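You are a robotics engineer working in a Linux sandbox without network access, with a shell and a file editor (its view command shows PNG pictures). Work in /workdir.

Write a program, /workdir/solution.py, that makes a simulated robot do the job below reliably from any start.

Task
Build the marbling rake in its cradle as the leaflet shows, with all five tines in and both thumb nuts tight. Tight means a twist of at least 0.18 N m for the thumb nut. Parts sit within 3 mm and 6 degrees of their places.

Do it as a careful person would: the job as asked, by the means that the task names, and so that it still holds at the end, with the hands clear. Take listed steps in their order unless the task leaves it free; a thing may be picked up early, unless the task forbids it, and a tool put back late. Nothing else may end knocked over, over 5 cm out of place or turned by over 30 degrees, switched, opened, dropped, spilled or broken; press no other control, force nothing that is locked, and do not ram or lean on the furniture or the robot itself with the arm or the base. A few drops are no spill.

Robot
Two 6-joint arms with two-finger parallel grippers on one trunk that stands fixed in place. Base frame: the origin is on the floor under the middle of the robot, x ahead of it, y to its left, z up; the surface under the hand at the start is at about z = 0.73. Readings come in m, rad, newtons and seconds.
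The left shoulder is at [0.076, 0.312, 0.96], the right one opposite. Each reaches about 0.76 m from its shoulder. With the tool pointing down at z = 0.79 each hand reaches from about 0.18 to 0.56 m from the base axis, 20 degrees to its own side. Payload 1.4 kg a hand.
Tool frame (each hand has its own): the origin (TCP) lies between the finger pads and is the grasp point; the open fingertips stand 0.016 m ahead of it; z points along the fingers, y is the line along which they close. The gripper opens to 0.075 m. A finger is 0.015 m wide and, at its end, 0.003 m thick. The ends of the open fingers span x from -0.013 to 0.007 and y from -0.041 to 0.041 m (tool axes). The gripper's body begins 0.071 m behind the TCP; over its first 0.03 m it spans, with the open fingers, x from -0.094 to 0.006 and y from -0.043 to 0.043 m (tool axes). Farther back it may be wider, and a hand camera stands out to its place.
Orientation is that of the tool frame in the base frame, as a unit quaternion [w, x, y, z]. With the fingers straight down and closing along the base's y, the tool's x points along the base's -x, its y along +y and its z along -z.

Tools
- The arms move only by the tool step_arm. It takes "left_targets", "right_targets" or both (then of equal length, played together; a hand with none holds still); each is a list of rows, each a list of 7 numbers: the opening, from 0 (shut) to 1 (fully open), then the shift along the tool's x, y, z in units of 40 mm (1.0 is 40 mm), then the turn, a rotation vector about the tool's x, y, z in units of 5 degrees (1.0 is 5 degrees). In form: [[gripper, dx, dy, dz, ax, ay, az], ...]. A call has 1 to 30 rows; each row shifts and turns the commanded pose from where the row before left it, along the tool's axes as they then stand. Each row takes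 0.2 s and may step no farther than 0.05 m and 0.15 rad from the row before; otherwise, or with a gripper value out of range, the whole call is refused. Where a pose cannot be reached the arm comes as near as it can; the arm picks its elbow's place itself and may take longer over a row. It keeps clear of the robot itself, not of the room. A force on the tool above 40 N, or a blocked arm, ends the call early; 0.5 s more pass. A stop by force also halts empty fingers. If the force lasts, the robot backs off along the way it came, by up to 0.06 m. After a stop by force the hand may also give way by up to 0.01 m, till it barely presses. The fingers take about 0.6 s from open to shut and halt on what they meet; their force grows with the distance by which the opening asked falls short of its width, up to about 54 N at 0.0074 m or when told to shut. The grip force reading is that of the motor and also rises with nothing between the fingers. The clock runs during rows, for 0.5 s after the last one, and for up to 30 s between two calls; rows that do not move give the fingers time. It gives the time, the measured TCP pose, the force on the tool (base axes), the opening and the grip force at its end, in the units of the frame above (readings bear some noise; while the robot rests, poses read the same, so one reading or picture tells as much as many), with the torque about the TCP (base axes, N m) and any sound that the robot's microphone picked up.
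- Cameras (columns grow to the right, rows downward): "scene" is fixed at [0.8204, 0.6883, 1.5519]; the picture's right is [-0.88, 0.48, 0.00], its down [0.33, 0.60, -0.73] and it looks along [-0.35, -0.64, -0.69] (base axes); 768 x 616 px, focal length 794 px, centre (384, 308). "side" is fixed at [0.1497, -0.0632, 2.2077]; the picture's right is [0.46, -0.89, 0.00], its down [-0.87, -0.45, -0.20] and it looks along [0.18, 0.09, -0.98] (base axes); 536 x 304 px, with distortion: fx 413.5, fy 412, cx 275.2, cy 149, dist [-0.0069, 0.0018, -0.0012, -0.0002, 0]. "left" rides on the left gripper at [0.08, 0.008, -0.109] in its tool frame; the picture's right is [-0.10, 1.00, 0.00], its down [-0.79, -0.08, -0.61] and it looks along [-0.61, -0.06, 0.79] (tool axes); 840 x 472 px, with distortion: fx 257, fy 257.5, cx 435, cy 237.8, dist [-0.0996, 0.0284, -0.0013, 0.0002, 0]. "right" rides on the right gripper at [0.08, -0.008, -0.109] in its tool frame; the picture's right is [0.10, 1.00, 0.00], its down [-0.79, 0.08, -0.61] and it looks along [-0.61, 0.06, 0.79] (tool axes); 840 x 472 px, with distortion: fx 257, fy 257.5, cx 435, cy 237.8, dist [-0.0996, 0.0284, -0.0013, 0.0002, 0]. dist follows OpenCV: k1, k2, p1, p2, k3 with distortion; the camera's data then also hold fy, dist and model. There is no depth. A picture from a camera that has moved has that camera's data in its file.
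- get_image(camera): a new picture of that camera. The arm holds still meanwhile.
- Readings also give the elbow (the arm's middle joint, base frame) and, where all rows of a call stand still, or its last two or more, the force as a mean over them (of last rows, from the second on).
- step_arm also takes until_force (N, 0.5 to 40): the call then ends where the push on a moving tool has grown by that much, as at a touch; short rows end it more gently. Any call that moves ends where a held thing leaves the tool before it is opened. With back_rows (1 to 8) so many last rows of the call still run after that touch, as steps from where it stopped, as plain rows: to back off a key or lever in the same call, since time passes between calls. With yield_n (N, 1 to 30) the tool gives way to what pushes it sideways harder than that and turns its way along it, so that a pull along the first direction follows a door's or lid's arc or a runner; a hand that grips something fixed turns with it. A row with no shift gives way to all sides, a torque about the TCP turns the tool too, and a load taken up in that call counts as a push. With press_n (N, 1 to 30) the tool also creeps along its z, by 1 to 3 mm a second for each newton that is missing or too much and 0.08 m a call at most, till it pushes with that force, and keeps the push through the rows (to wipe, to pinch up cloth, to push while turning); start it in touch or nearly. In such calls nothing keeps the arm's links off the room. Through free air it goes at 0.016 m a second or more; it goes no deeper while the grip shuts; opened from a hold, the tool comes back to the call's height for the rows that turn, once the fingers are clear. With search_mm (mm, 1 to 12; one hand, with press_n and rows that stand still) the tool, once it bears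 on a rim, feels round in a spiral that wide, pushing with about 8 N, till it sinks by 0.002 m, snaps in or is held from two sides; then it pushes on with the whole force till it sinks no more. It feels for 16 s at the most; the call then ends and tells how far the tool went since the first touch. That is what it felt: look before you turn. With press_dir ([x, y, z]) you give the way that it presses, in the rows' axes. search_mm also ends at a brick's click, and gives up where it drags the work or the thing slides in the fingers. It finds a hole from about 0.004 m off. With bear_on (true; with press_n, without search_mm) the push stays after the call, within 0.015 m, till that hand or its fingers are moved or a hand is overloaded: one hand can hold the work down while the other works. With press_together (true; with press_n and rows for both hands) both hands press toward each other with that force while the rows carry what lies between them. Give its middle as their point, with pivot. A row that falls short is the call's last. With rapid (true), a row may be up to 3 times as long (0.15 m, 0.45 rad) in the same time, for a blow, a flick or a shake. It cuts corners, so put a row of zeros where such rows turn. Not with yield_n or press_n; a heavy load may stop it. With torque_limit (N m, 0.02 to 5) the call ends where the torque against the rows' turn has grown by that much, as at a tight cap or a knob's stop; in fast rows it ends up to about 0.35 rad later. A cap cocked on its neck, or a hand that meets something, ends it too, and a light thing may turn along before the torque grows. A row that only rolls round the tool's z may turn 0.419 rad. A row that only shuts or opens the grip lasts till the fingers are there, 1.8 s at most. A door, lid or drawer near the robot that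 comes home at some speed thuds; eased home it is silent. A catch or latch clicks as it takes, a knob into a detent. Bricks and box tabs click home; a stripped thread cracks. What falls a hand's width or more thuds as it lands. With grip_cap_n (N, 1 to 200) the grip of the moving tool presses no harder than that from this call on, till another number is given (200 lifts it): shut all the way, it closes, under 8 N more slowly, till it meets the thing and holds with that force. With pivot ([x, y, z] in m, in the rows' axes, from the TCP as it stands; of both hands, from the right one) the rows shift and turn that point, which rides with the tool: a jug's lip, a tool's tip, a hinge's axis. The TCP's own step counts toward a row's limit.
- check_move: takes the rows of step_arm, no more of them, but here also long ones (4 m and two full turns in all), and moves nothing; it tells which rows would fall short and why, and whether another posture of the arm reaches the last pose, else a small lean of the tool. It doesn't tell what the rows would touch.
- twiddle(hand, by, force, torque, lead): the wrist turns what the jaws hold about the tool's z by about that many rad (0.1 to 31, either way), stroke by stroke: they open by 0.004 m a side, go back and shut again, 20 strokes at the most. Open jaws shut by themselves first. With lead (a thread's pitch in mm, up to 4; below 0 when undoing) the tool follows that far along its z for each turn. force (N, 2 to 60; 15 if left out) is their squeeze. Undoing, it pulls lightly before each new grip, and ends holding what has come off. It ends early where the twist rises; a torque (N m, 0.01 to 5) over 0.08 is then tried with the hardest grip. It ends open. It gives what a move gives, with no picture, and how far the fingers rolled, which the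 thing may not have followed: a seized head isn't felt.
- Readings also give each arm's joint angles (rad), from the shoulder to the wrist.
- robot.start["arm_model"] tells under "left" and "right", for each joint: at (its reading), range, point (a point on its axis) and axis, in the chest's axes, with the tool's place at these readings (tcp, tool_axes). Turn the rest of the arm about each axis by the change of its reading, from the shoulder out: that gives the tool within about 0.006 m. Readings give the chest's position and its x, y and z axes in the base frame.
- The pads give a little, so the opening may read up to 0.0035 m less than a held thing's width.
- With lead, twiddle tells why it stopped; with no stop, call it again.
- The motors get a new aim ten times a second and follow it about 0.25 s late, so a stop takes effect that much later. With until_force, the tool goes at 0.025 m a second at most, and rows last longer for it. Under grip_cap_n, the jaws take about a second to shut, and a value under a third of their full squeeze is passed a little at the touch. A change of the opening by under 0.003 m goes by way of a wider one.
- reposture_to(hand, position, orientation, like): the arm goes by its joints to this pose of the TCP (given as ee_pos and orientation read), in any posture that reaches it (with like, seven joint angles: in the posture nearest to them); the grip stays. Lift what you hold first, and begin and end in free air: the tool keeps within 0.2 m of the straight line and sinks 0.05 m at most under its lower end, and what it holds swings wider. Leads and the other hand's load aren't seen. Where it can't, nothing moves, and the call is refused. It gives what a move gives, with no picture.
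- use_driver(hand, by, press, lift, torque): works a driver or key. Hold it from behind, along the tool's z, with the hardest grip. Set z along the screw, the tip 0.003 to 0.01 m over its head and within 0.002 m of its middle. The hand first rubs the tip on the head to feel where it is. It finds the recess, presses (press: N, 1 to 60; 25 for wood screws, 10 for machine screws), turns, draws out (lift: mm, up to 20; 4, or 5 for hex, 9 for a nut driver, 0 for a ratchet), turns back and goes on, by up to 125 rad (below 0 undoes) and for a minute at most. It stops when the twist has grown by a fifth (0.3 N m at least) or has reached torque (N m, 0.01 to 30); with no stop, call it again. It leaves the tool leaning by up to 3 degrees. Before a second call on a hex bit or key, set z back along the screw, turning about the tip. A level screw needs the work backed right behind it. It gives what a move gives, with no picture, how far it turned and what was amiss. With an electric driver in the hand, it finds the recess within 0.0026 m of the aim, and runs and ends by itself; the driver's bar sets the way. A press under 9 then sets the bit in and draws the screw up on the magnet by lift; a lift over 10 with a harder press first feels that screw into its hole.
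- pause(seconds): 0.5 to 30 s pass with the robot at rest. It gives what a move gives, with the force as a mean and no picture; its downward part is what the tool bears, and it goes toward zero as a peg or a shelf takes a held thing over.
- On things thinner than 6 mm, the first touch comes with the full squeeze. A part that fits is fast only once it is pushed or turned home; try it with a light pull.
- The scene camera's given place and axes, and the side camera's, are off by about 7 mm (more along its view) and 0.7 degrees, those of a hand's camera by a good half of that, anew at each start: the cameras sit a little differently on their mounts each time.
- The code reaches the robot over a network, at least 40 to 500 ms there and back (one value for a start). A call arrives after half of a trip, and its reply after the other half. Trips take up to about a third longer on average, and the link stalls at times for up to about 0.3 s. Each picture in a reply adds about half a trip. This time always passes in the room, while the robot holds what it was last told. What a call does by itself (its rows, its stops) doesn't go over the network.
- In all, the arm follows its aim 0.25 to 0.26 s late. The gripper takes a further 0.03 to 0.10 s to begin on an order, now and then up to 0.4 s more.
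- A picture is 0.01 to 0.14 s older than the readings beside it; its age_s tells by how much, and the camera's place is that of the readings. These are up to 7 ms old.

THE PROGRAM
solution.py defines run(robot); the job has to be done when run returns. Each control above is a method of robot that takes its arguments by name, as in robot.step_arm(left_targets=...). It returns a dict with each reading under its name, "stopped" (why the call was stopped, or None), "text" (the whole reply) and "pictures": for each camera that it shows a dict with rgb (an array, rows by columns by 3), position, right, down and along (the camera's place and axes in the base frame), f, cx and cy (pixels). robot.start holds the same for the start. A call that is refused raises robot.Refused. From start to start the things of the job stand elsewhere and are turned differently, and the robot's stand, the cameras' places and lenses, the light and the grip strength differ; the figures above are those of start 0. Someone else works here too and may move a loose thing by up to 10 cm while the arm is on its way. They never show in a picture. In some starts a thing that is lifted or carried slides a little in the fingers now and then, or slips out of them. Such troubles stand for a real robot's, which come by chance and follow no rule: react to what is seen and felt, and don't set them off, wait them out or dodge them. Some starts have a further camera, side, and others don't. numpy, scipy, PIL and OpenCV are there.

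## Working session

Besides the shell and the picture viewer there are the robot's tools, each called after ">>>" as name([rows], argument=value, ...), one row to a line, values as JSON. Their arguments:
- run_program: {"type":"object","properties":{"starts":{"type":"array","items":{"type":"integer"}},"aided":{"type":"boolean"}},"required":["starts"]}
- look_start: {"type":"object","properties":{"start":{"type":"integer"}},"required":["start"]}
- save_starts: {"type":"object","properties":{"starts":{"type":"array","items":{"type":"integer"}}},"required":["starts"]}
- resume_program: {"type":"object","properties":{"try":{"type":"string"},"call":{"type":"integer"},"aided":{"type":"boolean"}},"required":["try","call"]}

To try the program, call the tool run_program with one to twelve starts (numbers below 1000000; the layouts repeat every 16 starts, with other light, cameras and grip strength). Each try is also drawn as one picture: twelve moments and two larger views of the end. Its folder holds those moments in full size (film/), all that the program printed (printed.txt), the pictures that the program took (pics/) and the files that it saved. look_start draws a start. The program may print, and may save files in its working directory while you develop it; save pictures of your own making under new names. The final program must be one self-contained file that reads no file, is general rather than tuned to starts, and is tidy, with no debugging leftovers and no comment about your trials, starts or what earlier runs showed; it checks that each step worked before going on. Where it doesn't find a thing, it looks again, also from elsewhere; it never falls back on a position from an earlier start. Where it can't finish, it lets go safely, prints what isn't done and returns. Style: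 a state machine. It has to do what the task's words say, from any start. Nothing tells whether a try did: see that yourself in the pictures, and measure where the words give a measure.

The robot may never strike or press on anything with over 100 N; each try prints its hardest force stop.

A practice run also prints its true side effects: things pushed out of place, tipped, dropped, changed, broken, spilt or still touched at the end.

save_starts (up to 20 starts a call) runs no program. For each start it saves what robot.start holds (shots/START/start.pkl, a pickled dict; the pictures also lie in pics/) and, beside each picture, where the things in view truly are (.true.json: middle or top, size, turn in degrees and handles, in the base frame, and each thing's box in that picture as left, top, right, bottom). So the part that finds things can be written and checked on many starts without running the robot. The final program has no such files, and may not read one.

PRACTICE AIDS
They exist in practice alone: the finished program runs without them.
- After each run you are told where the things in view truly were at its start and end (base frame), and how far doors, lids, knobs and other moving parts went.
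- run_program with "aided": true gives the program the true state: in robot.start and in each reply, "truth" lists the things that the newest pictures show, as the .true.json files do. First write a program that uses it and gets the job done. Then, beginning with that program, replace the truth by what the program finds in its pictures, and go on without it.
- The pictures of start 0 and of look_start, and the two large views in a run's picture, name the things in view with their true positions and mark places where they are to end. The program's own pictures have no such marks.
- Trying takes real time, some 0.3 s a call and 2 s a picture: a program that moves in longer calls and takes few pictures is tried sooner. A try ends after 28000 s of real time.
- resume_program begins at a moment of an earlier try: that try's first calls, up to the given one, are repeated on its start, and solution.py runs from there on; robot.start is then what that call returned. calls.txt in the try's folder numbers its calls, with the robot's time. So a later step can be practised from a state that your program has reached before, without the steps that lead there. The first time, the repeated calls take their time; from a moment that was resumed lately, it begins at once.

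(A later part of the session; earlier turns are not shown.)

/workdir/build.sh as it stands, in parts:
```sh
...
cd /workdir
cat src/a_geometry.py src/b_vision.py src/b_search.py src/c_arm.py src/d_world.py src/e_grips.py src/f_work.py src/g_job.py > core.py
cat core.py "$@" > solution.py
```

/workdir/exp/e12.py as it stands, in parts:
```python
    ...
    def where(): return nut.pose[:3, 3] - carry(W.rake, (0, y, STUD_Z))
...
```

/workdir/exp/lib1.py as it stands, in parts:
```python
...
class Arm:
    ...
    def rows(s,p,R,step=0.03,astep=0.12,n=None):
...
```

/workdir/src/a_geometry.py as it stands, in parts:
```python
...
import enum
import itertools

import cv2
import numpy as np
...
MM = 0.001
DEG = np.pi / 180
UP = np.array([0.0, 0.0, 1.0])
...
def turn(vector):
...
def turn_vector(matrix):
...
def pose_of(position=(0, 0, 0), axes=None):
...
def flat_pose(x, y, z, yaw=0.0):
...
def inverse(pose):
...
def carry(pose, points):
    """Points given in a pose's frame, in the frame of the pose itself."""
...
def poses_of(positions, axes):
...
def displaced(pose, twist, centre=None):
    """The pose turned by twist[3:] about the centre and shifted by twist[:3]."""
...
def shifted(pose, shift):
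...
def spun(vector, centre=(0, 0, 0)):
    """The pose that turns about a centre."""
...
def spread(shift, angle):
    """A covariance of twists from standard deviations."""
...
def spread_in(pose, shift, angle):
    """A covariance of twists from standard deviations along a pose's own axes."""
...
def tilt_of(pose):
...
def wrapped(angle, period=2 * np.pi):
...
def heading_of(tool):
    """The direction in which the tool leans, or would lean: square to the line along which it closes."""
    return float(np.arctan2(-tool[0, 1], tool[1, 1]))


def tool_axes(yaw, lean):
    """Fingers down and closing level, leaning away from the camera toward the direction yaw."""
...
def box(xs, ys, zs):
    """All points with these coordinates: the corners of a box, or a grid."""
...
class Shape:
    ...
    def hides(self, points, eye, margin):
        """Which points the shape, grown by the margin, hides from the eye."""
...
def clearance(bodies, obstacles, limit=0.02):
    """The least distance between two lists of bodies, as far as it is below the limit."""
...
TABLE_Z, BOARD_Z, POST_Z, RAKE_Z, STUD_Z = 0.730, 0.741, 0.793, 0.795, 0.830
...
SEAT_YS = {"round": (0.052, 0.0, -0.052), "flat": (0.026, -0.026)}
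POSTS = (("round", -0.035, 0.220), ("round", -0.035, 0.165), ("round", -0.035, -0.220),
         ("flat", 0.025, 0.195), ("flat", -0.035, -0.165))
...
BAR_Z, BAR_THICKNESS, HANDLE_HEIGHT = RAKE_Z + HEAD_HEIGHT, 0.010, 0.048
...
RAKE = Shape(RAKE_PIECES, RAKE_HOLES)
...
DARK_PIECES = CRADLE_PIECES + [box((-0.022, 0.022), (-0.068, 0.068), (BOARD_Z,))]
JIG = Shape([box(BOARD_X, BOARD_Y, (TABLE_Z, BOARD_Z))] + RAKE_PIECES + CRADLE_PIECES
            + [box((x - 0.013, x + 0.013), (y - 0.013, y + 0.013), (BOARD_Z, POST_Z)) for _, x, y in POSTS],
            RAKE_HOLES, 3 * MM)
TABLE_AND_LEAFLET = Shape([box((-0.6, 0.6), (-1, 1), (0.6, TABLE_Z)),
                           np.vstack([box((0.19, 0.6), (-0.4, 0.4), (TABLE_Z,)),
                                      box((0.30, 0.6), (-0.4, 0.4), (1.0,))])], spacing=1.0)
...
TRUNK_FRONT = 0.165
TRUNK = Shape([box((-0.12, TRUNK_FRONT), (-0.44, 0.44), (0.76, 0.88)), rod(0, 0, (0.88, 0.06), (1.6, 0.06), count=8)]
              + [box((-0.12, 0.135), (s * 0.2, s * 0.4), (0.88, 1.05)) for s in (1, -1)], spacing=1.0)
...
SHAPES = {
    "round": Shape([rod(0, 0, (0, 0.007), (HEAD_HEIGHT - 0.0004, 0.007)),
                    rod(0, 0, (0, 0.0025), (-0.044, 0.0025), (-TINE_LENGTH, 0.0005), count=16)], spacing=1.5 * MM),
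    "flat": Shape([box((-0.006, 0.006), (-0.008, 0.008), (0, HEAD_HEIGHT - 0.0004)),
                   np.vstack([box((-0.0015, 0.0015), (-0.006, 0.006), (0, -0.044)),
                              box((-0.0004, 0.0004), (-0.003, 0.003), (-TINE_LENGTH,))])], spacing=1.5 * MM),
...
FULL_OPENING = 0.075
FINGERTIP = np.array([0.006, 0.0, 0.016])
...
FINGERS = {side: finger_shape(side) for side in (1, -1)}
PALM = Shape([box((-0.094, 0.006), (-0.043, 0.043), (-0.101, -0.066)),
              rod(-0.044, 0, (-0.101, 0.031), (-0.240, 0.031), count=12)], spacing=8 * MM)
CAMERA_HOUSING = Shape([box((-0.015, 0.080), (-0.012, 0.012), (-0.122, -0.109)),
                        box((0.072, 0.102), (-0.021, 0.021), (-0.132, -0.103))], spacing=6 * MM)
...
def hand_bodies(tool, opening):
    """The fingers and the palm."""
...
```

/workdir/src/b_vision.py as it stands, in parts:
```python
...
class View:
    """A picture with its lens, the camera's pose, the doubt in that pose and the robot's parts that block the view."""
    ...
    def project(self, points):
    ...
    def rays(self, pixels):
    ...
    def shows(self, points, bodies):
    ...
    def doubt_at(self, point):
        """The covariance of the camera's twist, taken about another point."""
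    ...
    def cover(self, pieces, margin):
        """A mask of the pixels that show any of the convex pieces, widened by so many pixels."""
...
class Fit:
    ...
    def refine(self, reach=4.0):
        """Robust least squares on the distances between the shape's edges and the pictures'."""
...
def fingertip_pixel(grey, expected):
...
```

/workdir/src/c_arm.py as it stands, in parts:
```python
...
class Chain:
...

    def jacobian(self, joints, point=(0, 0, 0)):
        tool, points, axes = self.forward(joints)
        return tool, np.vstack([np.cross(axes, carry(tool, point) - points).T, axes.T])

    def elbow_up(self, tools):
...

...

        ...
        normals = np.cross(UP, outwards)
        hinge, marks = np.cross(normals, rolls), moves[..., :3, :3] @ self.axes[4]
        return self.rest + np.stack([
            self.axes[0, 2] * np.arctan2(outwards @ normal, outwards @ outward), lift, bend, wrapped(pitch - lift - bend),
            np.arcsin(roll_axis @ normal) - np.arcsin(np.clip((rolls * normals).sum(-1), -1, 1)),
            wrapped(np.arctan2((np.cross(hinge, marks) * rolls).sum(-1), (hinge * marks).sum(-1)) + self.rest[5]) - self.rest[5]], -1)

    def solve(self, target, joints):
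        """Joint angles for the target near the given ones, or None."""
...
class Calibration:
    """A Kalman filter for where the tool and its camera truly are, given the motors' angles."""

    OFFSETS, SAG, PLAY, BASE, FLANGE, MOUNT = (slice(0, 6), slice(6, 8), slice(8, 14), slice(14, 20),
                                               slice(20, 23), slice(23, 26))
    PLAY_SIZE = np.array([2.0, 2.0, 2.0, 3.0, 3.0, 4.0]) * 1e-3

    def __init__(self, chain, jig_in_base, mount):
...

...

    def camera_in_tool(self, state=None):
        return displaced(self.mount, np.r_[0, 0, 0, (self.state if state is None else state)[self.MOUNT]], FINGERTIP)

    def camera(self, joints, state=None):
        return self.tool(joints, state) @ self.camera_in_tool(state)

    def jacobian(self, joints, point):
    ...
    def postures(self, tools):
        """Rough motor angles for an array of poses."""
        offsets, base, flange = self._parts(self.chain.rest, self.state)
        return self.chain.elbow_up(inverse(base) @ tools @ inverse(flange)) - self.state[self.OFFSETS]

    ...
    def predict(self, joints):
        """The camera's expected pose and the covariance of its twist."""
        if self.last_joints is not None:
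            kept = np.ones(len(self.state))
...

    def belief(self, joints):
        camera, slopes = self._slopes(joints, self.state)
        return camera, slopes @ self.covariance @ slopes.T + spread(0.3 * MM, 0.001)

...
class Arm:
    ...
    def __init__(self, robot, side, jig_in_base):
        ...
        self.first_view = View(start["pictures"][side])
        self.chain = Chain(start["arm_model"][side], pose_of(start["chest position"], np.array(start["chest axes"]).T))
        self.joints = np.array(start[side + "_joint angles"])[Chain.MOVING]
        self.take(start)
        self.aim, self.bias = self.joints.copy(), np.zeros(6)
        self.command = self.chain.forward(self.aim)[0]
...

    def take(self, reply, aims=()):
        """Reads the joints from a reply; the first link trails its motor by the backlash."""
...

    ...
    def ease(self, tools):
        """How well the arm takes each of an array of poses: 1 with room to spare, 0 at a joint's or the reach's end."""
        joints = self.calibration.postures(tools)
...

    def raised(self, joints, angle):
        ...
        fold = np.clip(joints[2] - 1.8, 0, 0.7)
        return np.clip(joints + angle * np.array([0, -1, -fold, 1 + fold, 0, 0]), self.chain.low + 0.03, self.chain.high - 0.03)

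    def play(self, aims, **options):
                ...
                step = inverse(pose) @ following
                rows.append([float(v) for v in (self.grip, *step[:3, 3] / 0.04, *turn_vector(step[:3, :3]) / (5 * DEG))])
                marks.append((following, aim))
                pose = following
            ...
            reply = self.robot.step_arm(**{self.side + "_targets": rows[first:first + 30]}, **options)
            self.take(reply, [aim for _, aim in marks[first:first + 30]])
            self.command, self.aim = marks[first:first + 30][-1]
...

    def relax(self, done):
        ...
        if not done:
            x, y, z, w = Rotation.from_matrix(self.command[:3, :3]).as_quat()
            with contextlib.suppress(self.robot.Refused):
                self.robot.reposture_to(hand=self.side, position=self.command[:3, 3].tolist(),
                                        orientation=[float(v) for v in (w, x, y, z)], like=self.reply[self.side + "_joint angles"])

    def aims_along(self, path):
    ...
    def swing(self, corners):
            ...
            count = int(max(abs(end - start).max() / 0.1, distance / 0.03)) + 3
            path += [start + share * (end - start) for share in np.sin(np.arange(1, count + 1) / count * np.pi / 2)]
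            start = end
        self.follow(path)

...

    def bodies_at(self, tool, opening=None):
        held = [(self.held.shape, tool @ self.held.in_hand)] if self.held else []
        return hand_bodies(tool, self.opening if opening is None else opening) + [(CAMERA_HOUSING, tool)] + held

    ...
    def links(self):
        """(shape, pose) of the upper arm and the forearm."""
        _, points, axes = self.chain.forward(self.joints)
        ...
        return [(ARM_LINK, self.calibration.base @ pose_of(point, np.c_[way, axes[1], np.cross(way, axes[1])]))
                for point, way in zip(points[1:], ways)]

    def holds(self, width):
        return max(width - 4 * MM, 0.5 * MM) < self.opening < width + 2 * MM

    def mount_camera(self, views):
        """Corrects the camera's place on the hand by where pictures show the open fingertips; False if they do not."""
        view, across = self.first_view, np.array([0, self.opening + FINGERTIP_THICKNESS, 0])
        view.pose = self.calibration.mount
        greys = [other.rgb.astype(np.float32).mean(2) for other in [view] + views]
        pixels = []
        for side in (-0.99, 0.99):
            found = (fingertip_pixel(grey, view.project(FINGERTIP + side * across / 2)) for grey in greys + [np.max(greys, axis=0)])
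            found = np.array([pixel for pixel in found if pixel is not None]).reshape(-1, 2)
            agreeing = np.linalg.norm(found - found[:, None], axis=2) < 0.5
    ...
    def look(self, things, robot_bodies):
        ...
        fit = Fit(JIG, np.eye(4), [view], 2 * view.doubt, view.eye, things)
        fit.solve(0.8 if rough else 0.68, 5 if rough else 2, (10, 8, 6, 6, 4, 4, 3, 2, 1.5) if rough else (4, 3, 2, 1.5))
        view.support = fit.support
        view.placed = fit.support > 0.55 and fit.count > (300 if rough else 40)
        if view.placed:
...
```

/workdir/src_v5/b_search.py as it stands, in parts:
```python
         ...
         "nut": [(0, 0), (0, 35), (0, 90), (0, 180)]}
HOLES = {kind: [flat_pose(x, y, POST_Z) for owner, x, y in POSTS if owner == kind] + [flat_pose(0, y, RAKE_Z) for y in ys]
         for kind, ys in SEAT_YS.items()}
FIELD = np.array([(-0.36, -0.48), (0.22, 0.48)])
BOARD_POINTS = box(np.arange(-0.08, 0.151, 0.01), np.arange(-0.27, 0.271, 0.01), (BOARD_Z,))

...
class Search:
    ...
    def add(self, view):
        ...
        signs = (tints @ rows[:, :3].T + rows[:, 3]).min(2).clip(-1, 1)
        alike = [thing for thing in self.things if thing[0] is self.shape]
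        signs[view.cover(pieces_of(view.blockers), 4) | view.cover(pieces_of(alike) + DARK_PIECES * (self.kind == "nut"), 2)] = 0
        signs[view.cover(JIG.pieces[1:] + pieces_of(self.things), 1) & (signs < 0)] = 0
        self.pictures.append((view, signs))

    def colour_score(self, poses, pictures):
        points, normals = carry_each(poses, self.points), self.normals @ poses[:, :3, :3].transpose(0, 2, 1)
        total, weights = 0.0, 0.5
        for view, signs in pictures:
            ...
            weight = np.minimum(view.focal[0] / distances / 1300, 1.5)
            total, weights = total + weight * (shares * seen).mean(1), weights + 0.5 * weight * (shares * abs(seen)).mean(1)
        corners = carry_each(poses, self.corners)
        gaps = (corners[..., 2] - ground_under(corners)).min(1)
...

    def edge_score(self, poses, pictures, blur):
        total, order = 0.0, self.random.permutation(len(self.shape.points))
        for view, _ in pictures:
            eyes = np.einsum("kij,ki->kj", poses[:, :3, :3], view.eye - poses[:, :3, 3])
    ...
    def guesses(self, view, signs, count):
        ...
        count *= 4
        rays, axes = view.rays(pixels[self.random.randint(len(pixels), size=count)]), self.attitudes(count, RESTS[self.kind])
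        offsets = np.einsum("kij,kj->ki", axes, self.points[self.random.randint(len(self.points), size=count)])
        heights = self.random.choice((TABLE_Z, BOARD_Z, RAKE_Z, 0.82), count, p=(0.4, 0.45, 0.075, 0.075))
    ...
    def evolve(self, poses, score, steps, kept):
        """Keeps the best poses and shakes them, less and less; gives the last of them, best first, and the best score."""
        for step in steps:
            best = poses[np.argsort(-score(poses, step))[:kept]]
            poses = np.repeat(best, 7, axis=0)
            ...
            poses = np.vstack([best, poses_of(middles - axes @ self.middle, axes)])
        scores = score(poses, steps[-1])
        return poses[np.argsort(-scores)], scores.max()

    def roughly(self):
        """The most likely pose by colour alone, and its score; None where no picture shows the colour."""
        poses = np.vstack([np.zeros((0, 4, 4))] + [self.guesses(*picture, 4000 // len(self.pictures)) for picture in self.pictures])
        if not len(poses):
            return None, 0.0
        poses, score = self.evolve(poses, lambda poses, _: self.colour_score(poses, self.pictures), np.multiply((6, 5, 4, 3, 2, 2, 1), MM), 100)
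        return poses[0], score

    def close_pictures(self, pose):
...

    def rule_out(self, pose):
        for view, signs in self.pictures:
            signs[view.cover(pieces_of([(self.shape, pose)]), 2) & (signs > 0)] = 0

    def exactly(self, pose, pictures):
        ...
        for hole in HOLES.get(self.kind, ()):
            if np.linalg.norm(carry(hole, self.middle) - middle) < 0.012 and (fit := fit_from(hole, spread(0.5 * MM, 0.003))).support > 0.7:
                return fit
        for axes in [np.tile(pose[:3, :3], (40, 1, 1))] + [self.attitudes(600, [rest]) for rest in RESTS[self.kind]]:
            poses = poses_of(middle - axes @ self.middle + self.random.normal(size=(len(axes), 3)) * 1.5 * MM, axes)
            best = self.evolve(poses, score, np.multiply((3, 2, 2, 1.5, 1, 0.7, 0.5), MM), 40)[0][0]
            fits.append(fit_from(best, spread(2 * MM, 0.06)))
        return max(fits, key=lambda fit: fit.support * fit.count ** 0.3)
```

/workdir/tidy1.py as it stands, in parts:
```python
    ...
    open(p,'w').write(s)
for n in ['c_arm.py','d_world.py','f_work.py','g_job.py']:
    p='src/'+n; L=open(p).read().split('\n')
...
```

```bash
cd /workdir && cat > tidy2.py <<'EOF'
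def edit(name, *pairs):
    p='src/'+name; s=open(p).read()
    for a,b in pairs:
        assert s.count(a)==1,(name,s.count(a),a)
        s=s.replace(a,b)
    open(p,'w').write(s)

edit('b_search.py',
('''HOLES = {kind: [flat_pose(x, y, POST_Z) for owner, x, y in POSTS if owner == kind] + [flat_pose(0, y, RAKE_Z) for y in ys]
         for kind, ys in SEAT_YS.items()}
FIELD =''','''HOLES = {kind: [flat_pose(x, y, POST_Z) for owner, x, y in POSTS if owner == kind]
         + [flat_pose(0, y, RAKE_Z) for y in ys] for kind, ys in SEAT_YS.items()}
# The corners of the part of the table that is searched.
FIELD ='''),
('''        alike = [thing for thing in self.things if thing[0] is self.shape]
        signs[view.cover(pieces_of(view.blockers), 4) | view.cover(pieces_of(alike) + DARK_PIECES * (self.kind == "nut"), 2)] = 0
''','''        alike = pieces_of(thing for thing in self.things if thing[0] is self.shape)
        if self.kind == "nut":
            alike += DARK_PIECES
        signs[view.cover(pieces_of(view.blockers), 4) | view.cover(alike, 2)] = 0
'''),
('''    def colour_score(self, poses, pictures):
''','''    def colour_score(self, poses, pictures):
        """For each pose, how far the part would lie on its colour, and rest on the ground."""
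'''),
('''            total, weights = total + weight * (shares * seen).mean(1), weights + 0.5 * weight * (shares * abs(seen)).mean(1)
''','''            total = total + weight * (shares * seen).mean(1)
            weights = weights + 0.5 * weight * (shares * abs(seen)).mean(1)
'''),
('''    def edge_score(self, poses, pictures, blur):
''','''    def edge_score(self, poses, pictures, blur):
        """For each pose, how far the part's outline would run along edges in the pictures."""
'''),
('''        rays, axes = view.rays(pixels[self.random.randint(len(pixels), size=count)]), self.attitudes(count, RESTS[self.kind])
''','''        rays = view.rays(pixels[self.random.randint(len(pixels), size=count)])
        axes = self.attitudes(count, RESTS[self.kind])
'''),
('''        """Keeps the best poses and shakes them, less and less; gives the last of them, best first, and the best score."""
        for step in steps:
''','''        """Keeps the best poses and shakes them by steps in mm; gives the best pose and its score."""
        for step in np.multiply(steps, MM):
'''),
('''        scores = score(poses, steps[-1])
        return poses[np.argsort(-scores)], scores.max()
''','''        scores = score(poses, steps[-1] * MM)
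        return poses[scores.argmax()], scores.max()
'''),
('''        poses = np.vstack([np.zeros((0, 4, 4))] + [self.guesses(*picture, 4000 // len(self.pictures)) for picture in self.pictures])
        if not len(poses):
            return None, 0.0
        poses, score = self.evolve(poses, lambda poses, _: self.colour_score(poses, self.pictures), np.multiply((6, 5, 4, 3, 2, 2, 1), MM), 100)
        return poses[0], score
''','''        guesses = [self.guesses(*picture, 4000 // len(self.pictures)) for picture in self.pictures]
        if not any(len(poses) for poses in guesses):
            return None, 0.0
        return self.evolve(np.vstack(guesses), lambda poses, _: self.colour_score(poses, self.pictures),
                           (6, 5, 4, 3, 2, 2, 1), 100)
'''),
('''    def rule_out(self, pose):
''','''    def rule_out(self, pose):
        """Disregards from now on the colour that the part would show in this pose."""
'''),
('''            if np.linalg.norm(carry(hole, self.middle) - middle) < 0.012 and (fit := fit_from(hole, spread(0.5 * MM, 0.003))).support > 0.7:
                return fit
''','''            if np.linalg.norm(carry(hole, self.middle) - middle) < 0.012:
                fit = fit_from(hole, spread(0.5 * MM, 0.003))
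                if fit.support > 0.7:
                    return fit
'''),
('''            best = self.evolve(poses, score, np.multiply((3, 2, 2, 1.5, 1, 0.7, 0.5), MM), 40)[0][0]
''','''            best, _ = self.evolve(poses, score, (3, 2, 2, 1.5, 1, 0.7, 0.5), 40)
'''),
)

edit('c_arm.py',
('''    def jacobian(self, joints, point=(0, 0, 0)):
''','''    def jacobian(self, joints, point=(0, 0, 0)):
        """The tool's pose, and the twist of a point of it for each joint's turn."""
'''),
('''        hinge, marks = np.cross(normals, rolls), moves[..., :3, :3] @ self.axes[4]
        return self.rest + np.stack([
            self.axes[0, 2] * np.arctan2(outwards @ normal, outwards @ outward), lift, bend, wrapped(pitch - lift - bend),
            np.arcsin(roll_axis @ normal) - np.arcsin(np.clip((rolls * normals).sum(-1), -1, 1)),
            wrapped(np.arctan2((np.cross(hinge, marks) * rolls).sum(-1), (hinge * marks).sum(-1)) + self.rest[5]) - self.rest[5]], -1)
''','''        hinge, marks = np.cross(normals, rolls), moves[..., :3, :3] @ self.axes[4]
        pan = self.axes[0, 2] * np.arctan2(outwards @ normal, outwards @ outward)
        yaw = np.arcsin(roll_axis @ normal) - np.arcsin(np.clip((rolls * normals).sum(-1), -1, 1))
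        roll = np.arctan2((np.cross(hinge, marks) * rolls).sum(-1), (hinge * marks).sum(-1))
        roll = wrapped(roll + self.rest[5]) - self.rest[5]
        return self.rest + np.stack([pan, lift, bend, wrapped(pitch - lift - bend), yaw, roll], -1)
'''),
('''    """A Kalman filter for where the tool and its camera truly are, given the motors' angles."""
''','''    """A Kalman filter for where the tool and its camera truly are, given the motors' angles.

    Its state holds the joints' offsets, their sag under the arm's weight, their play (which changes with
    every move), the twist of the shoulder, the shift of the fingers and the turn of the camera on the hand.
    """
'''),
('''    def camera_in_tool(self, state=None):
        return displaced(self.mount, np.r_[0, 0, 0, (self.state if state is None else state)[self.MOUNT]], FINGERTIP)

    def camera(self, joints, state=None):
        return self.tool(joints, state) @ self.camera_in_tool(state)
''','''    def camera(self, joints, state):
        return self.tool(joints, state) @ displaced(self.mount, np.r_[0, 0, 0, state[self.MOUNT]], FINGERTIP)
'''),
('''        offsets, base, flange = self._parts(self.chain.rest, self.state)
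''','''        _, base, flange = self._parts(self.chain.rest, self.state)
'''),
('''        """The camera's expected pose and the covariance of its twist."""
        if self.last''','''        """Forgets some of the play, as far as the arm has moved, and gives the belief."""
        if self.last'''),
('''    def belief(self, joints):
''','''    def belief(self, joints):
        """The camera's expected pose and the covariance of its twist."""
'''),
('''        self.chain = Chain(start["arm_model"][side], pose_of(start["chest position"], np.array(start["chest axes"]).T))
''','''        chest = pose_of(start["chest position"], np.array(start["chest axes"]).T)
        self.chain = Chain(start["arm_model"][side], chest)
'''),
('''        self.take(start)
''','''        self.reply, self.opening = start, FULL_OPENING
        self.read(start)
'''),
('''    def take(self, reply, aims=()):''','''    def read(self, reply, aims=()):'''),
('''            self.take(reply, [''','''            self.read(reply, ['''),
('''        """How well the arm takes each of an array of poses: 1 with room to spare, 0 at a joint's or the reach's end."""''',
 '''        """How well the arm takes each of an array of poses: 1 with room to spare, 0 at the end of its range."""'''),
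('''        return np.clip(joints + angle * np.array([0, -1, -fold, 1 + fold, 0, 0]), self.chain.low + 0.03, self.chain.high - 0.03)
''','''        change = angle * np.array([0, -1, -fold, 1 + fold, 0, 0])
        return np.clip(joints + change, self.chain.low + 0.03, self.chain.high - 0.03)
'''),
('''                rows.append([float(v) for v in (self.grip, *step[:3, 3] / 0.04, *turn_vector(step[:3, :3]) / (5 * DEG))])
''','''                rows.append(np.r_[self.grip, step[:3, 3] / 0.04, turn_vector(step[:3, :3]) / (5 * DEG)].tolist())
'''),
('''            x, y, z, w = Rotation.from_matrix(self.command[:3, :3]).as_quat()
            with contextlib.suppress(self.robot.Refused):
                self.robot.reposture_to(hand=self.side, position=self.command[:3, 3].tolist(),
                                        orientation=[float(v) for v in (w, x, y, z)], like=self.reply[self.side + "_joint angles"])
''','''            x, y, z, w = Rotation.from_matrix(self.command[:3, :3]).as_quat().tolist()
            with contextlib.suppress(self.robot.Refused):
                self.robot.reposture_to(hand=self.side, position=self.command[:3, 3].tolist(),
                                        orientation=[w, x, y, z], like=self.reply[self.side + "_joint angles"])
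'''),
('''            path += [start + share * (end - start) for share in np.sin(np.arange(1, count + 1) / count * np.pi / 2)]
''','''            path += [start + share * (end - start) for share in np.sin(np.arange(1, count + 1) / count * np.pi / 2)]
'''),
('''    def bodies_at(self, tool, opening=None):
''','''    def holds(self, width):
        return max(width - 4 * MM, 0.5 * MM) < self.opening < width + 2 * MM

    def bodies_at(self, tool, opening=None):
        """The hand, its camera and what it holds, with the tool in this pose."""
'''),
('''                for point, way in zip(points[1:], ways)]

    def holds(self, width):
        return max(width - 4 * MM, 0.5 * MM) < self.opening < width + 2 * MM
''','''                for point, way in zip(points[1:], ways)]
'''),
('''"""(shape, pose) of the upper arm and the forearm."""''','''"""The upper arm and the forearm."""'''),
('''        """Corrects the camera's place on the hand by where pictures show the open fingertips; False if they do not."""''',
 '''        """Corrects the camera's place on the hand by where pictures show the open fingertips, if they do."""'''),
('''        pixels = []
        for side in (-0.99, 0.99):
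            found = (fingertip_pixel(grey, view.project(FINGERTIP + side * across / 2)) for grey in greys + [np.max(greys, axis=0)])
''','''        greys.append(np.max(greys, axis=0))
        pixels = []
        for side in (-0.99, 0.99):
            found = (fingertip_pixel(grey, view.project(FINGERTIP + side * across / 2)) for grey in greys)
'''),
('''        fit.solve(0.8 if rough else 0.68, 5 if rough else 2, (10, 8, 6, 6, 4, 4, 3, 2, 1.5) if rough else (4, 3, 2, 1.5))
        view.support = fit.support
''','''        if rough:
            fit.solve(0.8, 5, (10, 8, 6, 6, 4, 4, 3, 2, 1.5))
        else:
            fit.solve(0.68, 2, Fit.NARROW_BLURS)
'''),
)
EOF
python tidy2.py
cat > src/d_world.py <<'EOF'


# ---------------------------------------------------------------- the workplace

class Part:
    """A tine, the handle bar or a nut; its pose is None while it is not known."""

    def __init__(self, kind, pose=None):
        self.kind, self.shape, self.pose = kind, SHAPES[kind], pose
        self.name = {"handle": "handle bar", "nut": "thumb nut"}.get(kind, kind + " tine")
        self.support = 0.0
        self.in_hand = self.width = None
        self.tried_grips, self.laid_at = [], []
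        self.stays_reachable = self.tight = self.jammed = False
        self.floor = BAR_Z + BAR_THICKNESS

    def forget(self):
        self.pose = None
        self.stays_reachable = self.tight = self.jammed = False

    def lost(self, why):
        """Forgets the part, so that it is sought anew, and gives the setback to raise."""
        self.forget()
        return Setback(f"the {self.name} {why}")


def limits(level, height, angle):
    """Tolerances for the parts of a twist."""
    return np.r_[level, level, height, np.broadcast_to(angle, 3)]


def best_of(bounds, factor):
    """The greatest product of a bound and its costly factor, which is 1 at most, and its index."""
    best = (0.0, None)
    for flat in np.argsort(-bounds, axis=None):
        index = np.unravel_index(flat, bounds.shape)
        if bounds[index] <= 1.03 * best[0]:
            break
        best = max(best, (bounds[index] * factor(*index), index), key=lambda choice: choice[0])
    return best


APPROACH = (0.012, 0.024, 0.036)
SLIDE_BLURS = (4, 3, 3, 2, 2, 1.5)


def ways_off(tool):
    """Directions in which a hand may come and go: straight up, and more and more along its fingers."""
    return [way / np.linalg.norm(way) for way in (UP, UP - tool[:3, 2], 0.2 * UP - tool[:3, 2])]


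def sighting(eyes, points):
    """The directions from eyes to points, and how good each sight is: best from near by and from above."""
    sights = points - eyes[..., None, :]
    distances = np.linalg.norm(sights, axis=-1)
    sights /= distances[..., None]
    return sights, np.minimum(0.2 / distances, 1) * np.minimum(-1.4 * sights[..., 2], 1)


def in_sight(cameras, points):
    """Which points each of an array of hand cameras would show, above the gripper or between its fingers."""
    x, y, z = np.moveaxis((points - cameras[:, None, :3, 3]) @ cameras[:, :3, :3], 2, 0)
    return (abs(x) < 1.1 * z) * (y > -0.75 * z) * (y < np.where(abs(x) < 0.15 * z, 0.1, -0.2) * z)


class Workplace:
    """What is known of the things on the table, and how the arms get about between them."""

    # For the left hand: its place, heading and lean.
    CALIBRATION_POSES = (((-0.19, 0.24, 0.96), 0, 10), ((-0.13, 0.12, 0.91), -30, 20), ((-0.10, 0.28, 0.90), -50, 5),
                         ((-0.10, 0.10, 0.89), 0, 40), ((-0.20, 0.36, 0.88), 0, 0), ((-0.22, 0.20, 0.88), -20, -10),
                         ((-0.16, 0.30, 0.92), -35, 25), ((-0.24, 0.05, 0.90), 20, -5))

    def __init__(self, robot, jig_in_base, fixed_cameras):
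        self.robot, self.fixed_cameras, self.base = robot, fixed_cameras, inverse(jig_in_base)
        self.parts = [Part(kind, flat_pose(x, y, POST_Z)) for kind, x, y in POSTS]
        self.parts += [Part("handle"), Part("nut"), Part("nut")]
        self.rake = np.eye(4)
        self.arms = [Arm(robot, side, jig_in_base) for side in ("left", "right")]
        # Where a part may be laid down within easy reach of the hands.
        self.spots = carry(self.base, box((0.30, 0.35, 0.40), (-0.2, -0.1, 0, 0.1, 0.2), (0,)))[:, :2]
        self.random = np.random.RandomState(0)

    def lying_parts(self, *ignored):
        return [part for part in self.parts if part.pose is not None and part.in_hand is None and part not in ignored]

    def things(self, *ignored):
        return [(part.shape, part.pose) for part in self.lying_parts(*ignored)]

    def obstacles(self, *ignored):
        return [(JIG, np.eye(4)), (TABLE_AND_LEAFLET, np.eye(4)), (TRUNK, self.base)] + self.things(*ignored)

    def other(self, arm):
        return self.arms[arm is self.arms[0]]

    # ---- looking

    def look(self, arm):
        """A hand's picture, placed against the jig; it also tells how the rake head and a held part lie."""
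        view = arm.look(self.things(), [(TRUNK, self.base)] + self.other(arm).bodies() + self.other(arm).links())
        if arm.held:
            self.measure_held(arm, view)
        if view.placed and np.linalg.norm(view.eye - (0, 0, RAKE_Z)) < 0.25:
            hiding = self.things() + ([(arm.held.shape, arm.held.pose)] if arm.held else [])
            play = spread((MM, MM, 0.1 * MM), (0.001, 0.001, 0.005))
            fit = Fit(RAKE, np.eye(4), [view], play, (0, 0, RAKE_Z), hiding).refine(3)
            if fit.support > 0.6 and fit.count > 60:
                self.rake = fit.pose
        return view

    def fixed_views(self):
        """New pictures of the cameras that stand in the room."""
        views = []
        for name, pose in self.fixed_cameras.items():
            view = View(self.robot.get_image(camera=name)["pictures"][name])
            view.pose = pose
            view.blockers = [(TRUNK, self.base)] + [body for arm in self.arms for body in arm.bodies() + arm.links()]
            views.append(view)
        return views

    def fit(self, part, view, prior, centre=None, start=None):
        return Fit(part.shape, part.pose if start is None else start, [view], prior, centre,
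                   [(JIG, np.eye(4))] + self.things(part))

    def measure(self, part, view, prior=None):
        """Corrects a lying part's pose by a picture; gives the support, or None if too little of it is in view."""
        if prior is None and part.kind in SEAT_YS and tilt_of(part.pose) < 0.2:
            prior = spread(0.3 * MM, 0.003)
        elif prior is None:
            prior = spread((2.5 * MM, 2.5 * MM, 0.7 * MM), (0.012, 0.012, 0.03))
        fit = self.fit(part, view, prior + view.doubt_at(part.pose[:3, 3])).solve(0.7, 2, Fit.NARROW_BLURS)
        part.support = fit.support
        if fit.count < 15:
            return None
        if fit.support > 0.5:
            part.pose = fit.pose
        return fit.support

    def confirm(self, part, view, prior=None):
        """Like measure, but gives the part up for lost if the picture shows that it is not there."""
        support = self.measure(part, view, prior)
        if support is not None and support < 0.4:
            raise part.lost("is not where it was")

    def review(self, part, view):
        """Seeks a pose that a close picture bears out clearly better than the one known; True if there is one."""
        search = Search(part.kind, self.things(part))
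        search.add(view)
        fit = search.pictures and search.exactly(part.pose, search.pictures)
        if not fit or fit.count < 30 or fit.support < part.support + 0.15:
            return False
        part.pose, part.tried_grips = fit.pose, []
        return True

    def measure_held(self, arm, view):
        """Checks how a part lies between the fingers, and seeks it more widely if it seems to have slid."""
        part, tool = arm.held, arm.tool
        part.pose, pinch = tool @ part.in_hand, carry(tool, (0, 0, 0.012))
        fit = self.fit(part, view, spread_in(tool, 0.4 * MM, 0.008), pinch).refine(3)
        slid = self.fit(part, view, spread_in(tool, (3 * MM, 0.6 * MM, 3 * MM), (0.015, 0.1, 0.015)), pinch)
        if fit.support < 0.7 and slid.solve(0.8, 3, SLIDE_BLURS).support > max(0.55, fit.support + 0.2):
            fit = slid
        part.pose, part.in_hand, part.support = fit.pose, inverse(tool) @ fit.pose, fit.support

    def look_at(self, points, views):
        """Takes a hand's picture from where it adds the most to what the views show of the points, if it can."""
        places = self.random.uniform((-0.32, -0.45, 0.86), (0.14, 0.45, 1.0), (8000, 3))
        spins = Rotation.from_euler("ZYX", self.random.uniform((-2, -0.8, -0.6), (2, 0.5, 0.6), places.shape))
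        tools = poses_of(places, spins.as_matrix() @ tool_axes(0, 0))
        eases = np.array([arm.ease(tools) for arm in self.arms])
        tools, owners = tools[eases.max(0) > 0.6], eases.argmax(0)[eases.max(0) > 0.6]
        cameras, obstacles = tools @ self.arms[0].calibration.mount, self.obstacles()
        sights, gains = sighting(cameras[:, :3, 3], points)
        board_shares = np.minimum(in_sight(cameras, BOARD_POINTS[::20]).sum(1) / 12 + 0.1, 1)
        gains *= in_sight(cameras, points) * board_shares[:, None]
        for view in views:
            sight, worth = sighting(view.eye, points)
            gains *= 1 - view.shows(points, obstacles) * worth * (0.4 + 0.55 * (sights * sight).sum(2).clip(0) ** 6)

        def share_seen(k):
            if clearance(self.arms[owners[k]].bodies_at(tools[k], FULL_OPENING), obstacles, 0.03) < 0.03:
                return 0.0
            hidden = np.any([shape.hides(carry(inverse(pose), points), carry(inverse(pose), cameras[k, :3, 3]), MM)
                             for shape, pose in obstacles], axis=0)
            return gains[k, ~hidden].sum() / gains[k].sum()

        _, index = best_of(gains.sum(1), share_seen)
        if index is None:
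            return None
        arm = self.arms[owners[index]]
        self.travel(arm, tools[index])
        if arm.grip < 1:
            arm.set_grip(FULL_OPENING)
        return self.look(arm)

    def find(self, part, views):
        """Finds a loose part in the views, to which it adds pictures from other places as far as needed."""
        search, spots = Search(part.kind, self.things()), []
        for view in views:
            search.add(view)
        for _ in range(16):
            pose, score = search.roughly()
            points = box(*(np.arange(low, high, 0.04) for low, high in FIELD.T), (BOARD_Z + 0.01,))
            if score > 0.5:
                points, pictures = carry(pose, search.points[::10]) + 3 * MM * UP, search.close_pictures(pose)
                looks = sum(np.linalg.norm(spot - points.mean(0)) < 0.03 for spot in spots)
                near = sum(np.linalg.norm(view.eye - points.mean(0)) < 0.24 for view, _ in pictures)
                if pictures and (near >= 2 or looks):
                    fit = search.exactly(pose, pictures)
                    enough = 0.7 if looks < 2 else 0.45 if part.kind == "round" else 0.58
                    if fit.support > enough and len(pictures) + looks > 1:
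                        part.pose = fit.pose
                        return
                if looks >= 2:
                    search.rule_out(pose)
                    continue
                spots.append(points.mean(0))
            view = self.look_at(points, views)
            if view:
                views.append(view)
                search.add(view)
        raise Setback(f"a {part.name} is nowhere to be seen")

    def calibrate(self, arm):
        """Takes pictures from several postures, which place the arm against the jig and its camera on the hand."""
        views = []
        for (x, y, z), heading, lean in self.CALIBRATION_POSES:
            with contextlib.suppress(Setback):
                self.travel(arm, pose_of((x, arm.sign * y, z), tool_axes(arm.sign * heading * DEG, lean * DEG)))
            views.append(self.look(arm))
            arm.calibrated = sum(view.placed for view in views) >= 4 and arm.mount_camera(views)
            if arm.calibrated:
                return views
        raise Setback(f"the {arm.side} hand cannot be placed against the jig")

    # ---- moving

    def travel(self, arm, tool):
        """Brings a hand to the pose, with the other one out of the way."""
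        self.park(self.other(arm))
        arm.parked = False
        self.fly(arm, tool)

    def park(self, arm):
        if not arm.parked:
            self.fly(arm, self.base @ pose_of((0.29, arm.sign * 0.40, 0.99), tool_axes(0, 0.1)))
            arm.parked = True

    def fly(self, arm, tool, room=0.012):
        """Goes to the pose through free air, raising the arm on the way as far as needed."""
        joints = arm.posture(tool)
        if joints is None:
            raise Setback(f"the {arm.side} arm cannot reach there")
        obstacles = self.obstacles() + self.other(arm).bodies()

        def gap(here):
            return clearance(arm.bodies_at(arm.calibration.tool(here)), obstacles, room)

        def gap_needed(here):
            return min(room, *(free - MM + 0.1 * abs(here - end).max() for end, free in ends))

        ends, routes = [(end, gap(end)) for end in (arm.joints, joints)], []
        for lift in (0, 0.07, 0.14, 0.24, 0.36, 0.5):
            corners = [arm.joints, *(arm.raised(end, lift) for end, _ in ends if lift), joints]
            legs = [np.linspace(a, b, int(abs(b - a).max() / 0.025) + 2) for a, b in zip(corners, corners[1:])]
            routes.append((min(gap(here) - gap_needed(here) for here in np.vstack(legs)), corners))
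            if routes[-1][0] >= 0:
                break
        spare, corners = max(routes, key=lambda route: route[0])
        if spare < -room / 2:
            raise Setback(f"the {arm.side} arm finds no free way")
        arm.swing(corners[1:])

    def withdraw(self, arm, rise=0.035):
        """Draws the hand up out of a tight place, straight up unless there is more room along its fingers."""
        tool, obstacles = arm.tool, self.obstacles()
        ways = [UP] if arm.held and arm.held.kind != "nut" else ways_off(tool)
        rooms = [min(clearance(arm.bodies_at(shifted(tool, far * way)), obstacles, 3 * MM) for far in APPROACH)
                 for way in ways]
        for share, number in itertools.product((1, 0.6), np.argsort(MM * np.arange(len(ways)) - rooms)):
            target = shifted(tool, share * rise * ways[number])
            if arm.joints_for(target) is not None and (arm.held or arm.ease(target) > 0.2):
                arm.glide(target, 0.011)
                return
        arm.swing([arm.raised(arm.joints, rise / 0.4)])

    def let_go(self, arm, spare, rise=0.035):
        """Opens the fingers a little and draws them away from what they held."""
        arm.set_grip(arm.opening + spare)
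        if arm.held:
            arm.held.in_hand = arm.held = None
        self.withdraw(arm, rise)

    def align(self, arm, goal, point, tolerance, looks, watched=None):
        """Looks and corrects by turns, till a point of the tool is at a goal that shifts with what is seen."""
        for _ in range(looks):
            view = self.look(arm)
            if watched:
                self.confirm(watched, view)
            if not arm.misses(goal(), point, tolerance):
                return
            arm.settle(goal(), point, tolerance)
EOF
cat > src/e_grips.py <<'EOF'


# ---------------------------------------------------------------- choosing grips

# Spots on the finger pads, the best first.
PAD = FINGERTIP - (3.5 * MM, 0, 3 * MM)
PAD_END = FINGERTIP - (5.5 * MM, 0, 1.5 * MM)
PAD_EDGE = FINGERTIP - (2 * MM, 0, 3 * MM)
SPARE_OPENING = 0.012
REGRASP_WORTH = 0.5


def grip_pose(centre, yaw, lean, side=0.0, pad=PAD):
    """The tool's pose that has a spot of the pads on either side of the centre; side tips the closing line."""
    axes = turn(UP * yaw) @ turn([side, 0, 0]) @ tool_axes(0, lean)
    return pose_of(centre - axes @ pad, axes)


def holds(centre, yaw, width, leans, worth=1.0, skews=(0,), sides=(0,), pads=(PAD,), step=5):
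    """Rows of (grip, width, whether it serves to fit the part, worth), from angles in degrees.

    Only square grips of full worth serve to fit a part; with the others it is brought to a better place.
    """
    for lean, skew, side, pad in itertools.product(range(leans[0], leans[1] + 1, step), skews, sides, pads):
        share = (1.0 if pad is PAD else 0.7) * (1 - 0.15 * abs(abs(wrapped(lean * DEG, np.pi)) - 30 * DEG))
        share *= np.exp(-(abs(skew) + 1.5 * abs(side)) / 40)
        yield (grip_pose(np.array(centre), (yaw + skew) * DEG, lean * DEG, side * DEG, pad), width,
               worth >= 1 and not skew and not side, worth * share)


def holds_lying(yaw, head, shaft):
    """Further rows for a tine that lies in a tight place: by its head from any side, or by its shaft."""
    for height, width in ((0.007, head), (-0.012, shaft), (-0.024, shaft), (-0.038, shaft)):
        for leans in ((-140, -40), (40, 140)):
            yield from holds((0, 0, height), yaw, width, leans, 0.5, (0,), (-30, -15, 0, 15, 30), (PAD_END,), 10)


class Grips:
    """For a kind of part: the turns that leave it alike, how it may be tipped to lie on the table,
    how far it has to be lifted, and the ways to hold it."""

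    def __init__(self, turns, tips, rise, *rows):
        self.turns = np.array([spun(UP * angle) for angle in np.arange(turns) * 2 * np.pi / turns])
        self.tips, self.rise = np.multiply(tips, DEG), rise
        self.poses, self.widths, self.fitting, self.worth = map(np.array, zip(*itertools.chain(*rows)))


GRIPS = {
    "round": Grips(24, [(0, -84, 0)], 0.064,
                   holds((0, 0, 0.008), 0, 0.014, (-70, 70), pads=(PAD, PAD_END)),
                   holds_lying(0, 0.014, 0.005)),
    "flat": Grips(2, [(0, -84, 0), (84, 0, 0)], 0.064,
                  holds((0, 0, 0.008), 0, 0.016, (-70, 70), pads=(PAD, PAD_END)),
                  holds((0, 0, 0.008), 90, 0.012, (-70, 70), pads=(PAD, PAD_END)),
                  holds_lying(0, 0.016, 0.012),
                  holds_lying(90, 0.012, 0.003)),
    "handle": Grips(2, [(0, 0, 0), (0, 100, 0)], 0.035,
                    holds((0, 0, 0.027), 0, 0.064, (-90, 90), 1.4),
                    holds((0, 0, 0.033), 0, 0.064, (-150, 150)),
                    holds((0, 0, 0.029), 90, 0.014, (-60, 60), 1.1),
                    holds((0, 0, 0.028), 0, 0.064, (25, 60), 0.9, (-10, 0, 10), (-10, 0, 10)),
                    holds((0, 0, 0.035), 0, 0.064, (25, 60), 0.4, (-10, 0, 10), (-10, 0, 10)),
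                    *(holds((0, y, 0.038), 90, 0.014, (30, 65), 0.9, (-25, -12, 0, 12, 25), (-10, 0, 10))
                      for y in (-0.02, 0.02)),
                    *(holds((0, y, 0.007), 90, 0.028, (15, 50), 0.6, (-12, 0, 12))
                      for y in (-0.08, -0.05, 0.05, 0.08))),
    "nut": Grips(24, [(0, 0, 0), (0, 90, 0), (0, 180, 0)], 0.035,
                 holds((0, 0, 0.011), 0, 0.029, (-180, 175), pads=(PAD, PAD_END)),
                 holds((0, 0, 0.012), 0, 0.029, (0, 50), 1.0, (0,), (-19, -14, -8, 8, 14, 19), (PAD, PAD_EDGE))),
}
FINGER_CORNERS = np.vstack([np.vstack(FINGERS[s].pieces[::3]) + (0, s * 0.02, 0) for s in (1, -1)])
BODY_CORNERS = np.vstack([PALM.pieces[0], CAMERA_HOUSING.pieces[1]])


def finger_worth(gap):
    return np.clip(gap / (2.5 * MM) - 0.1, 0, 1)


def body_worth(gap):
    return np.clip(gap / (12 * MM) - 0.25, 0, 1)


def heading_worth(tools):
    """Prefers a hand that points away from the robot."""
    return 1 - 0.04 * abs(heading_of(tools))


def open_worth(arm, tools):
    """For an array of poses: how well the hand keeps clear of the table and the trunk."""
    def least(rows, corners):
        return (rows[..., :3] @ corners.T).min(-1) + rows[..., 3]

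    heights, ahead = tools[..., 2, :], inverse(arm.calibration.base)[0] @ tools
    body = np.minimum(least(heights, BODY_CORNERS) - TABLE_Z, least(ahead, BODY_CORNERS) - TRUNK_FRONT - 5 * MM)
    return np.minimum(finger_worth(least(heights, FINGER_CORNERS) - TABLE_Z + 1.5 * MM), body_worth(body))


def reach_worth(arm, tools, *moves):
    """For an array of poses: how well the arm takes them, and those that the moves make of them."""
    ease = np.min([arm.ease(move @ tools) for move in (np.eye(4), *moves)], axis=0)
    return np.sqrt(ease.clip(0)) * (open_worth(arm, tools) > 0)


def room_worth(tool, opening, obstacles):
    """How well the hand keeps clear of the obstacles: 1 with room to spare, 0 when it may touch."""
    bodies = hand_bodies(tool, min(opening, FULL_OPENING)) + [(CAMERA_HOUSING, tool)]
    worth = body_worth(clearance(bodies[2:], obstacles, 15 * MM))
    fingers = [(shape, shifted(pose, 1.5 * MM * UP)) for shape, pose in bodies[:2]]
    return worth and min(worth, finger_worth(clearance(fingers, obstacles, 2.75 * MM)))


def way_in(tool, opening, obstacles):
    """How well the open hand keeps clear on its best way to a pose, and the direction from which it comes."""
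    best, there = (0.0, UP), room_worth(tool, opening, obstacles)
    for way in ways_off(tool):
        if best[0] < there:
            worth = min(there, *(room_worth(shifted(tool, far * way), opening, obstacles) for far in APPROACH))
            best = max(best, (worth, way), key=lambda choice: choice[0])
    return best


def lying(shape, axes, spot):
    """The pose in which a shape with these axes lies on the table, with its middle over a spot."""
    lowest = (np.vstack(shape.pieces) @ axes[2]).min()
    return pose_of((*(spot - axes[:2] @ (shape.low + shape.high) / 2), TABLE_Z - lowest), axes)


class Pick(typing.NamedTuple):
    """A way to take a part: its worth, the arm, the grip's number and the tool's pose."""

    worth: float
    arm: Arm = None
    number: int = None
    tool: np.ndarray = None


class Route:
    """Rates the ways to bring a part to its seat, if need be by laying it down and taking it anew.

    onward holds what each grip of each arm is worth for the rest of the way, and rest_worths the same
    for each of the poses in which the part could be laid down.
    """

    def __init__(self, place, part, seat):
        self.place, self.part, self.grips = place, part, GRIPS[part.kind]
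        grips = self.grips
        self.obstacles, self.seats = place.obstacles(part), seat @ grips.turns
        self.lift = pose_of(UP * grips.rise)
        self.twists = [spun(-UP * angle * DEG, seat[:3, 3]) for angle in (30, 60)] if part.kind == "nut" else []
        self.rests = np.array(list(self.free_rests()))
        tools = np.stack([self.rests, self.rests @ spun(UP * np.pi)])[:, :, None] @ grips.poses
        at_rests = np.array([reach_worth(arm, tools, self.lift) * open_worth(arm, tools) for arm in place.arms])
        uses = [sum(np.linalg.norm(rest[:2, 3] - spot) < 0.035 for spot in part.laid_at) for rest in self.rests]
        at_rests *= 0.8 ** np.array(uses)[:, None]
        self.onward = np.array([[self.to_seat(arm, pose, width)[0] if fitting else 0.0
                                 for pose, width, fitting in zip(grips.poses, grips.widths, grips.fitting)]
                                for arm in place.arms])
        for _ in range(3):
            self.rest_worths = REGRASP_WORTH * (at_rests * (self.onward * grips.worth)[:, None, None]).max((0, 1, 3))
            self.onward = np.maximum(self.onward, (at_rests * self.rest_worths[:, None]).max((1, 2)))

    def free_rests(self):
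        """The poses in which the part can lie on the table with room around it."""
        shape, others = self.part.shape, [(JIG, np.eye(4))] + self.place.things(self.part)
        for spot, tip, yaw in itertools.product(self.place.spots, self.grips.tips, range(0, 360, 30)):
            rest = lying(shape, turn(UP * yaw * DEG) @ turn(tip), spot)
            if clearance([(shape, rest)], others, 0.04) >= 0.04:
                yield rest

    def to_seat(self, arm, grip, width):
        """The worth of a grip for fitting the part, and the part's pose in the seat."""
        def room(k):
            return min(room_worth(move @ tools[k], width + 0.006, self.obstacles) for move in (np.eye(4), *self.twists))

        tools = self.seats @ grip
        worth, index = best_of(reach_worth(arm, tools, self.lift, *self.twists) * heading_worth(tools), room)
        return worth, index and self.seats[index]

    def to_rest(self, arm, grip, width):
        """The worth of laying the part down from a grip, and its pose on the table."""
        poses = self.rests @ self.grips.turns[:, None]
        worth, index = best_of(reach_worth(arm, poses @ grip, self.lift) * self.rest_worths,
                               lambda *k: room_worth(poses[k] @ grip, width + SPARE_OPENING, self.obstacles))
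        return worth, index and poses[index]

    def pick(self, obstacles):
        """The best way to take the part from where it lies; grips like those already tried count for less."""
        def room(_, spin, number):
            return way_in(tools[spin, number], grips.widths[number] + SPARE_OPENING, obstacles)[0]

        arms, grips = self.place.arms, self.grips
        obstacles = obstacles + [(self.part.shape, self.part.pose)]
        tools = (self.part.pose @ grips.turns)[:, None] @ grips.poses
        bounds = np.array([reach_worth(arm, tools, self.lift) for arm in arms]) * heading_worth(tools)
        bounds *= (self.onward * grips.worth)[:, None]
        for tried in self.part.tried_grips:
            bounds *= np.where(np.linalg.norm(tools[..., :3, :3] - tried[:3, :3], axis=(-2, -1)) < 0.5, 0.5, 1)
        worth, index = best_of(bounds, room)
        return Pick(worth, arms[index[0]], index[2], tools[index[1:]]) if index else Pick(0.0)
EOF
python - <<'EOF'
p='/workdir/src/a_geometry.py'; s=open(p).read()
s=s.replace("import itertools\n","import itertools\nimport typing\n")
a='''    return float(np.arctan2(-tool[0, 1], tool[1, 1]))'''
assert a in s
s=s.replace(a,'''    return np.arctan2(-tool[..., 0, 1], tool[..., 1, 1])''')
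open(p,'w').write(s)
EOF
awk 'length>120{print FILENAME":"FNR": "$0}' src/[a-e]*
```

```text
(no output)
```

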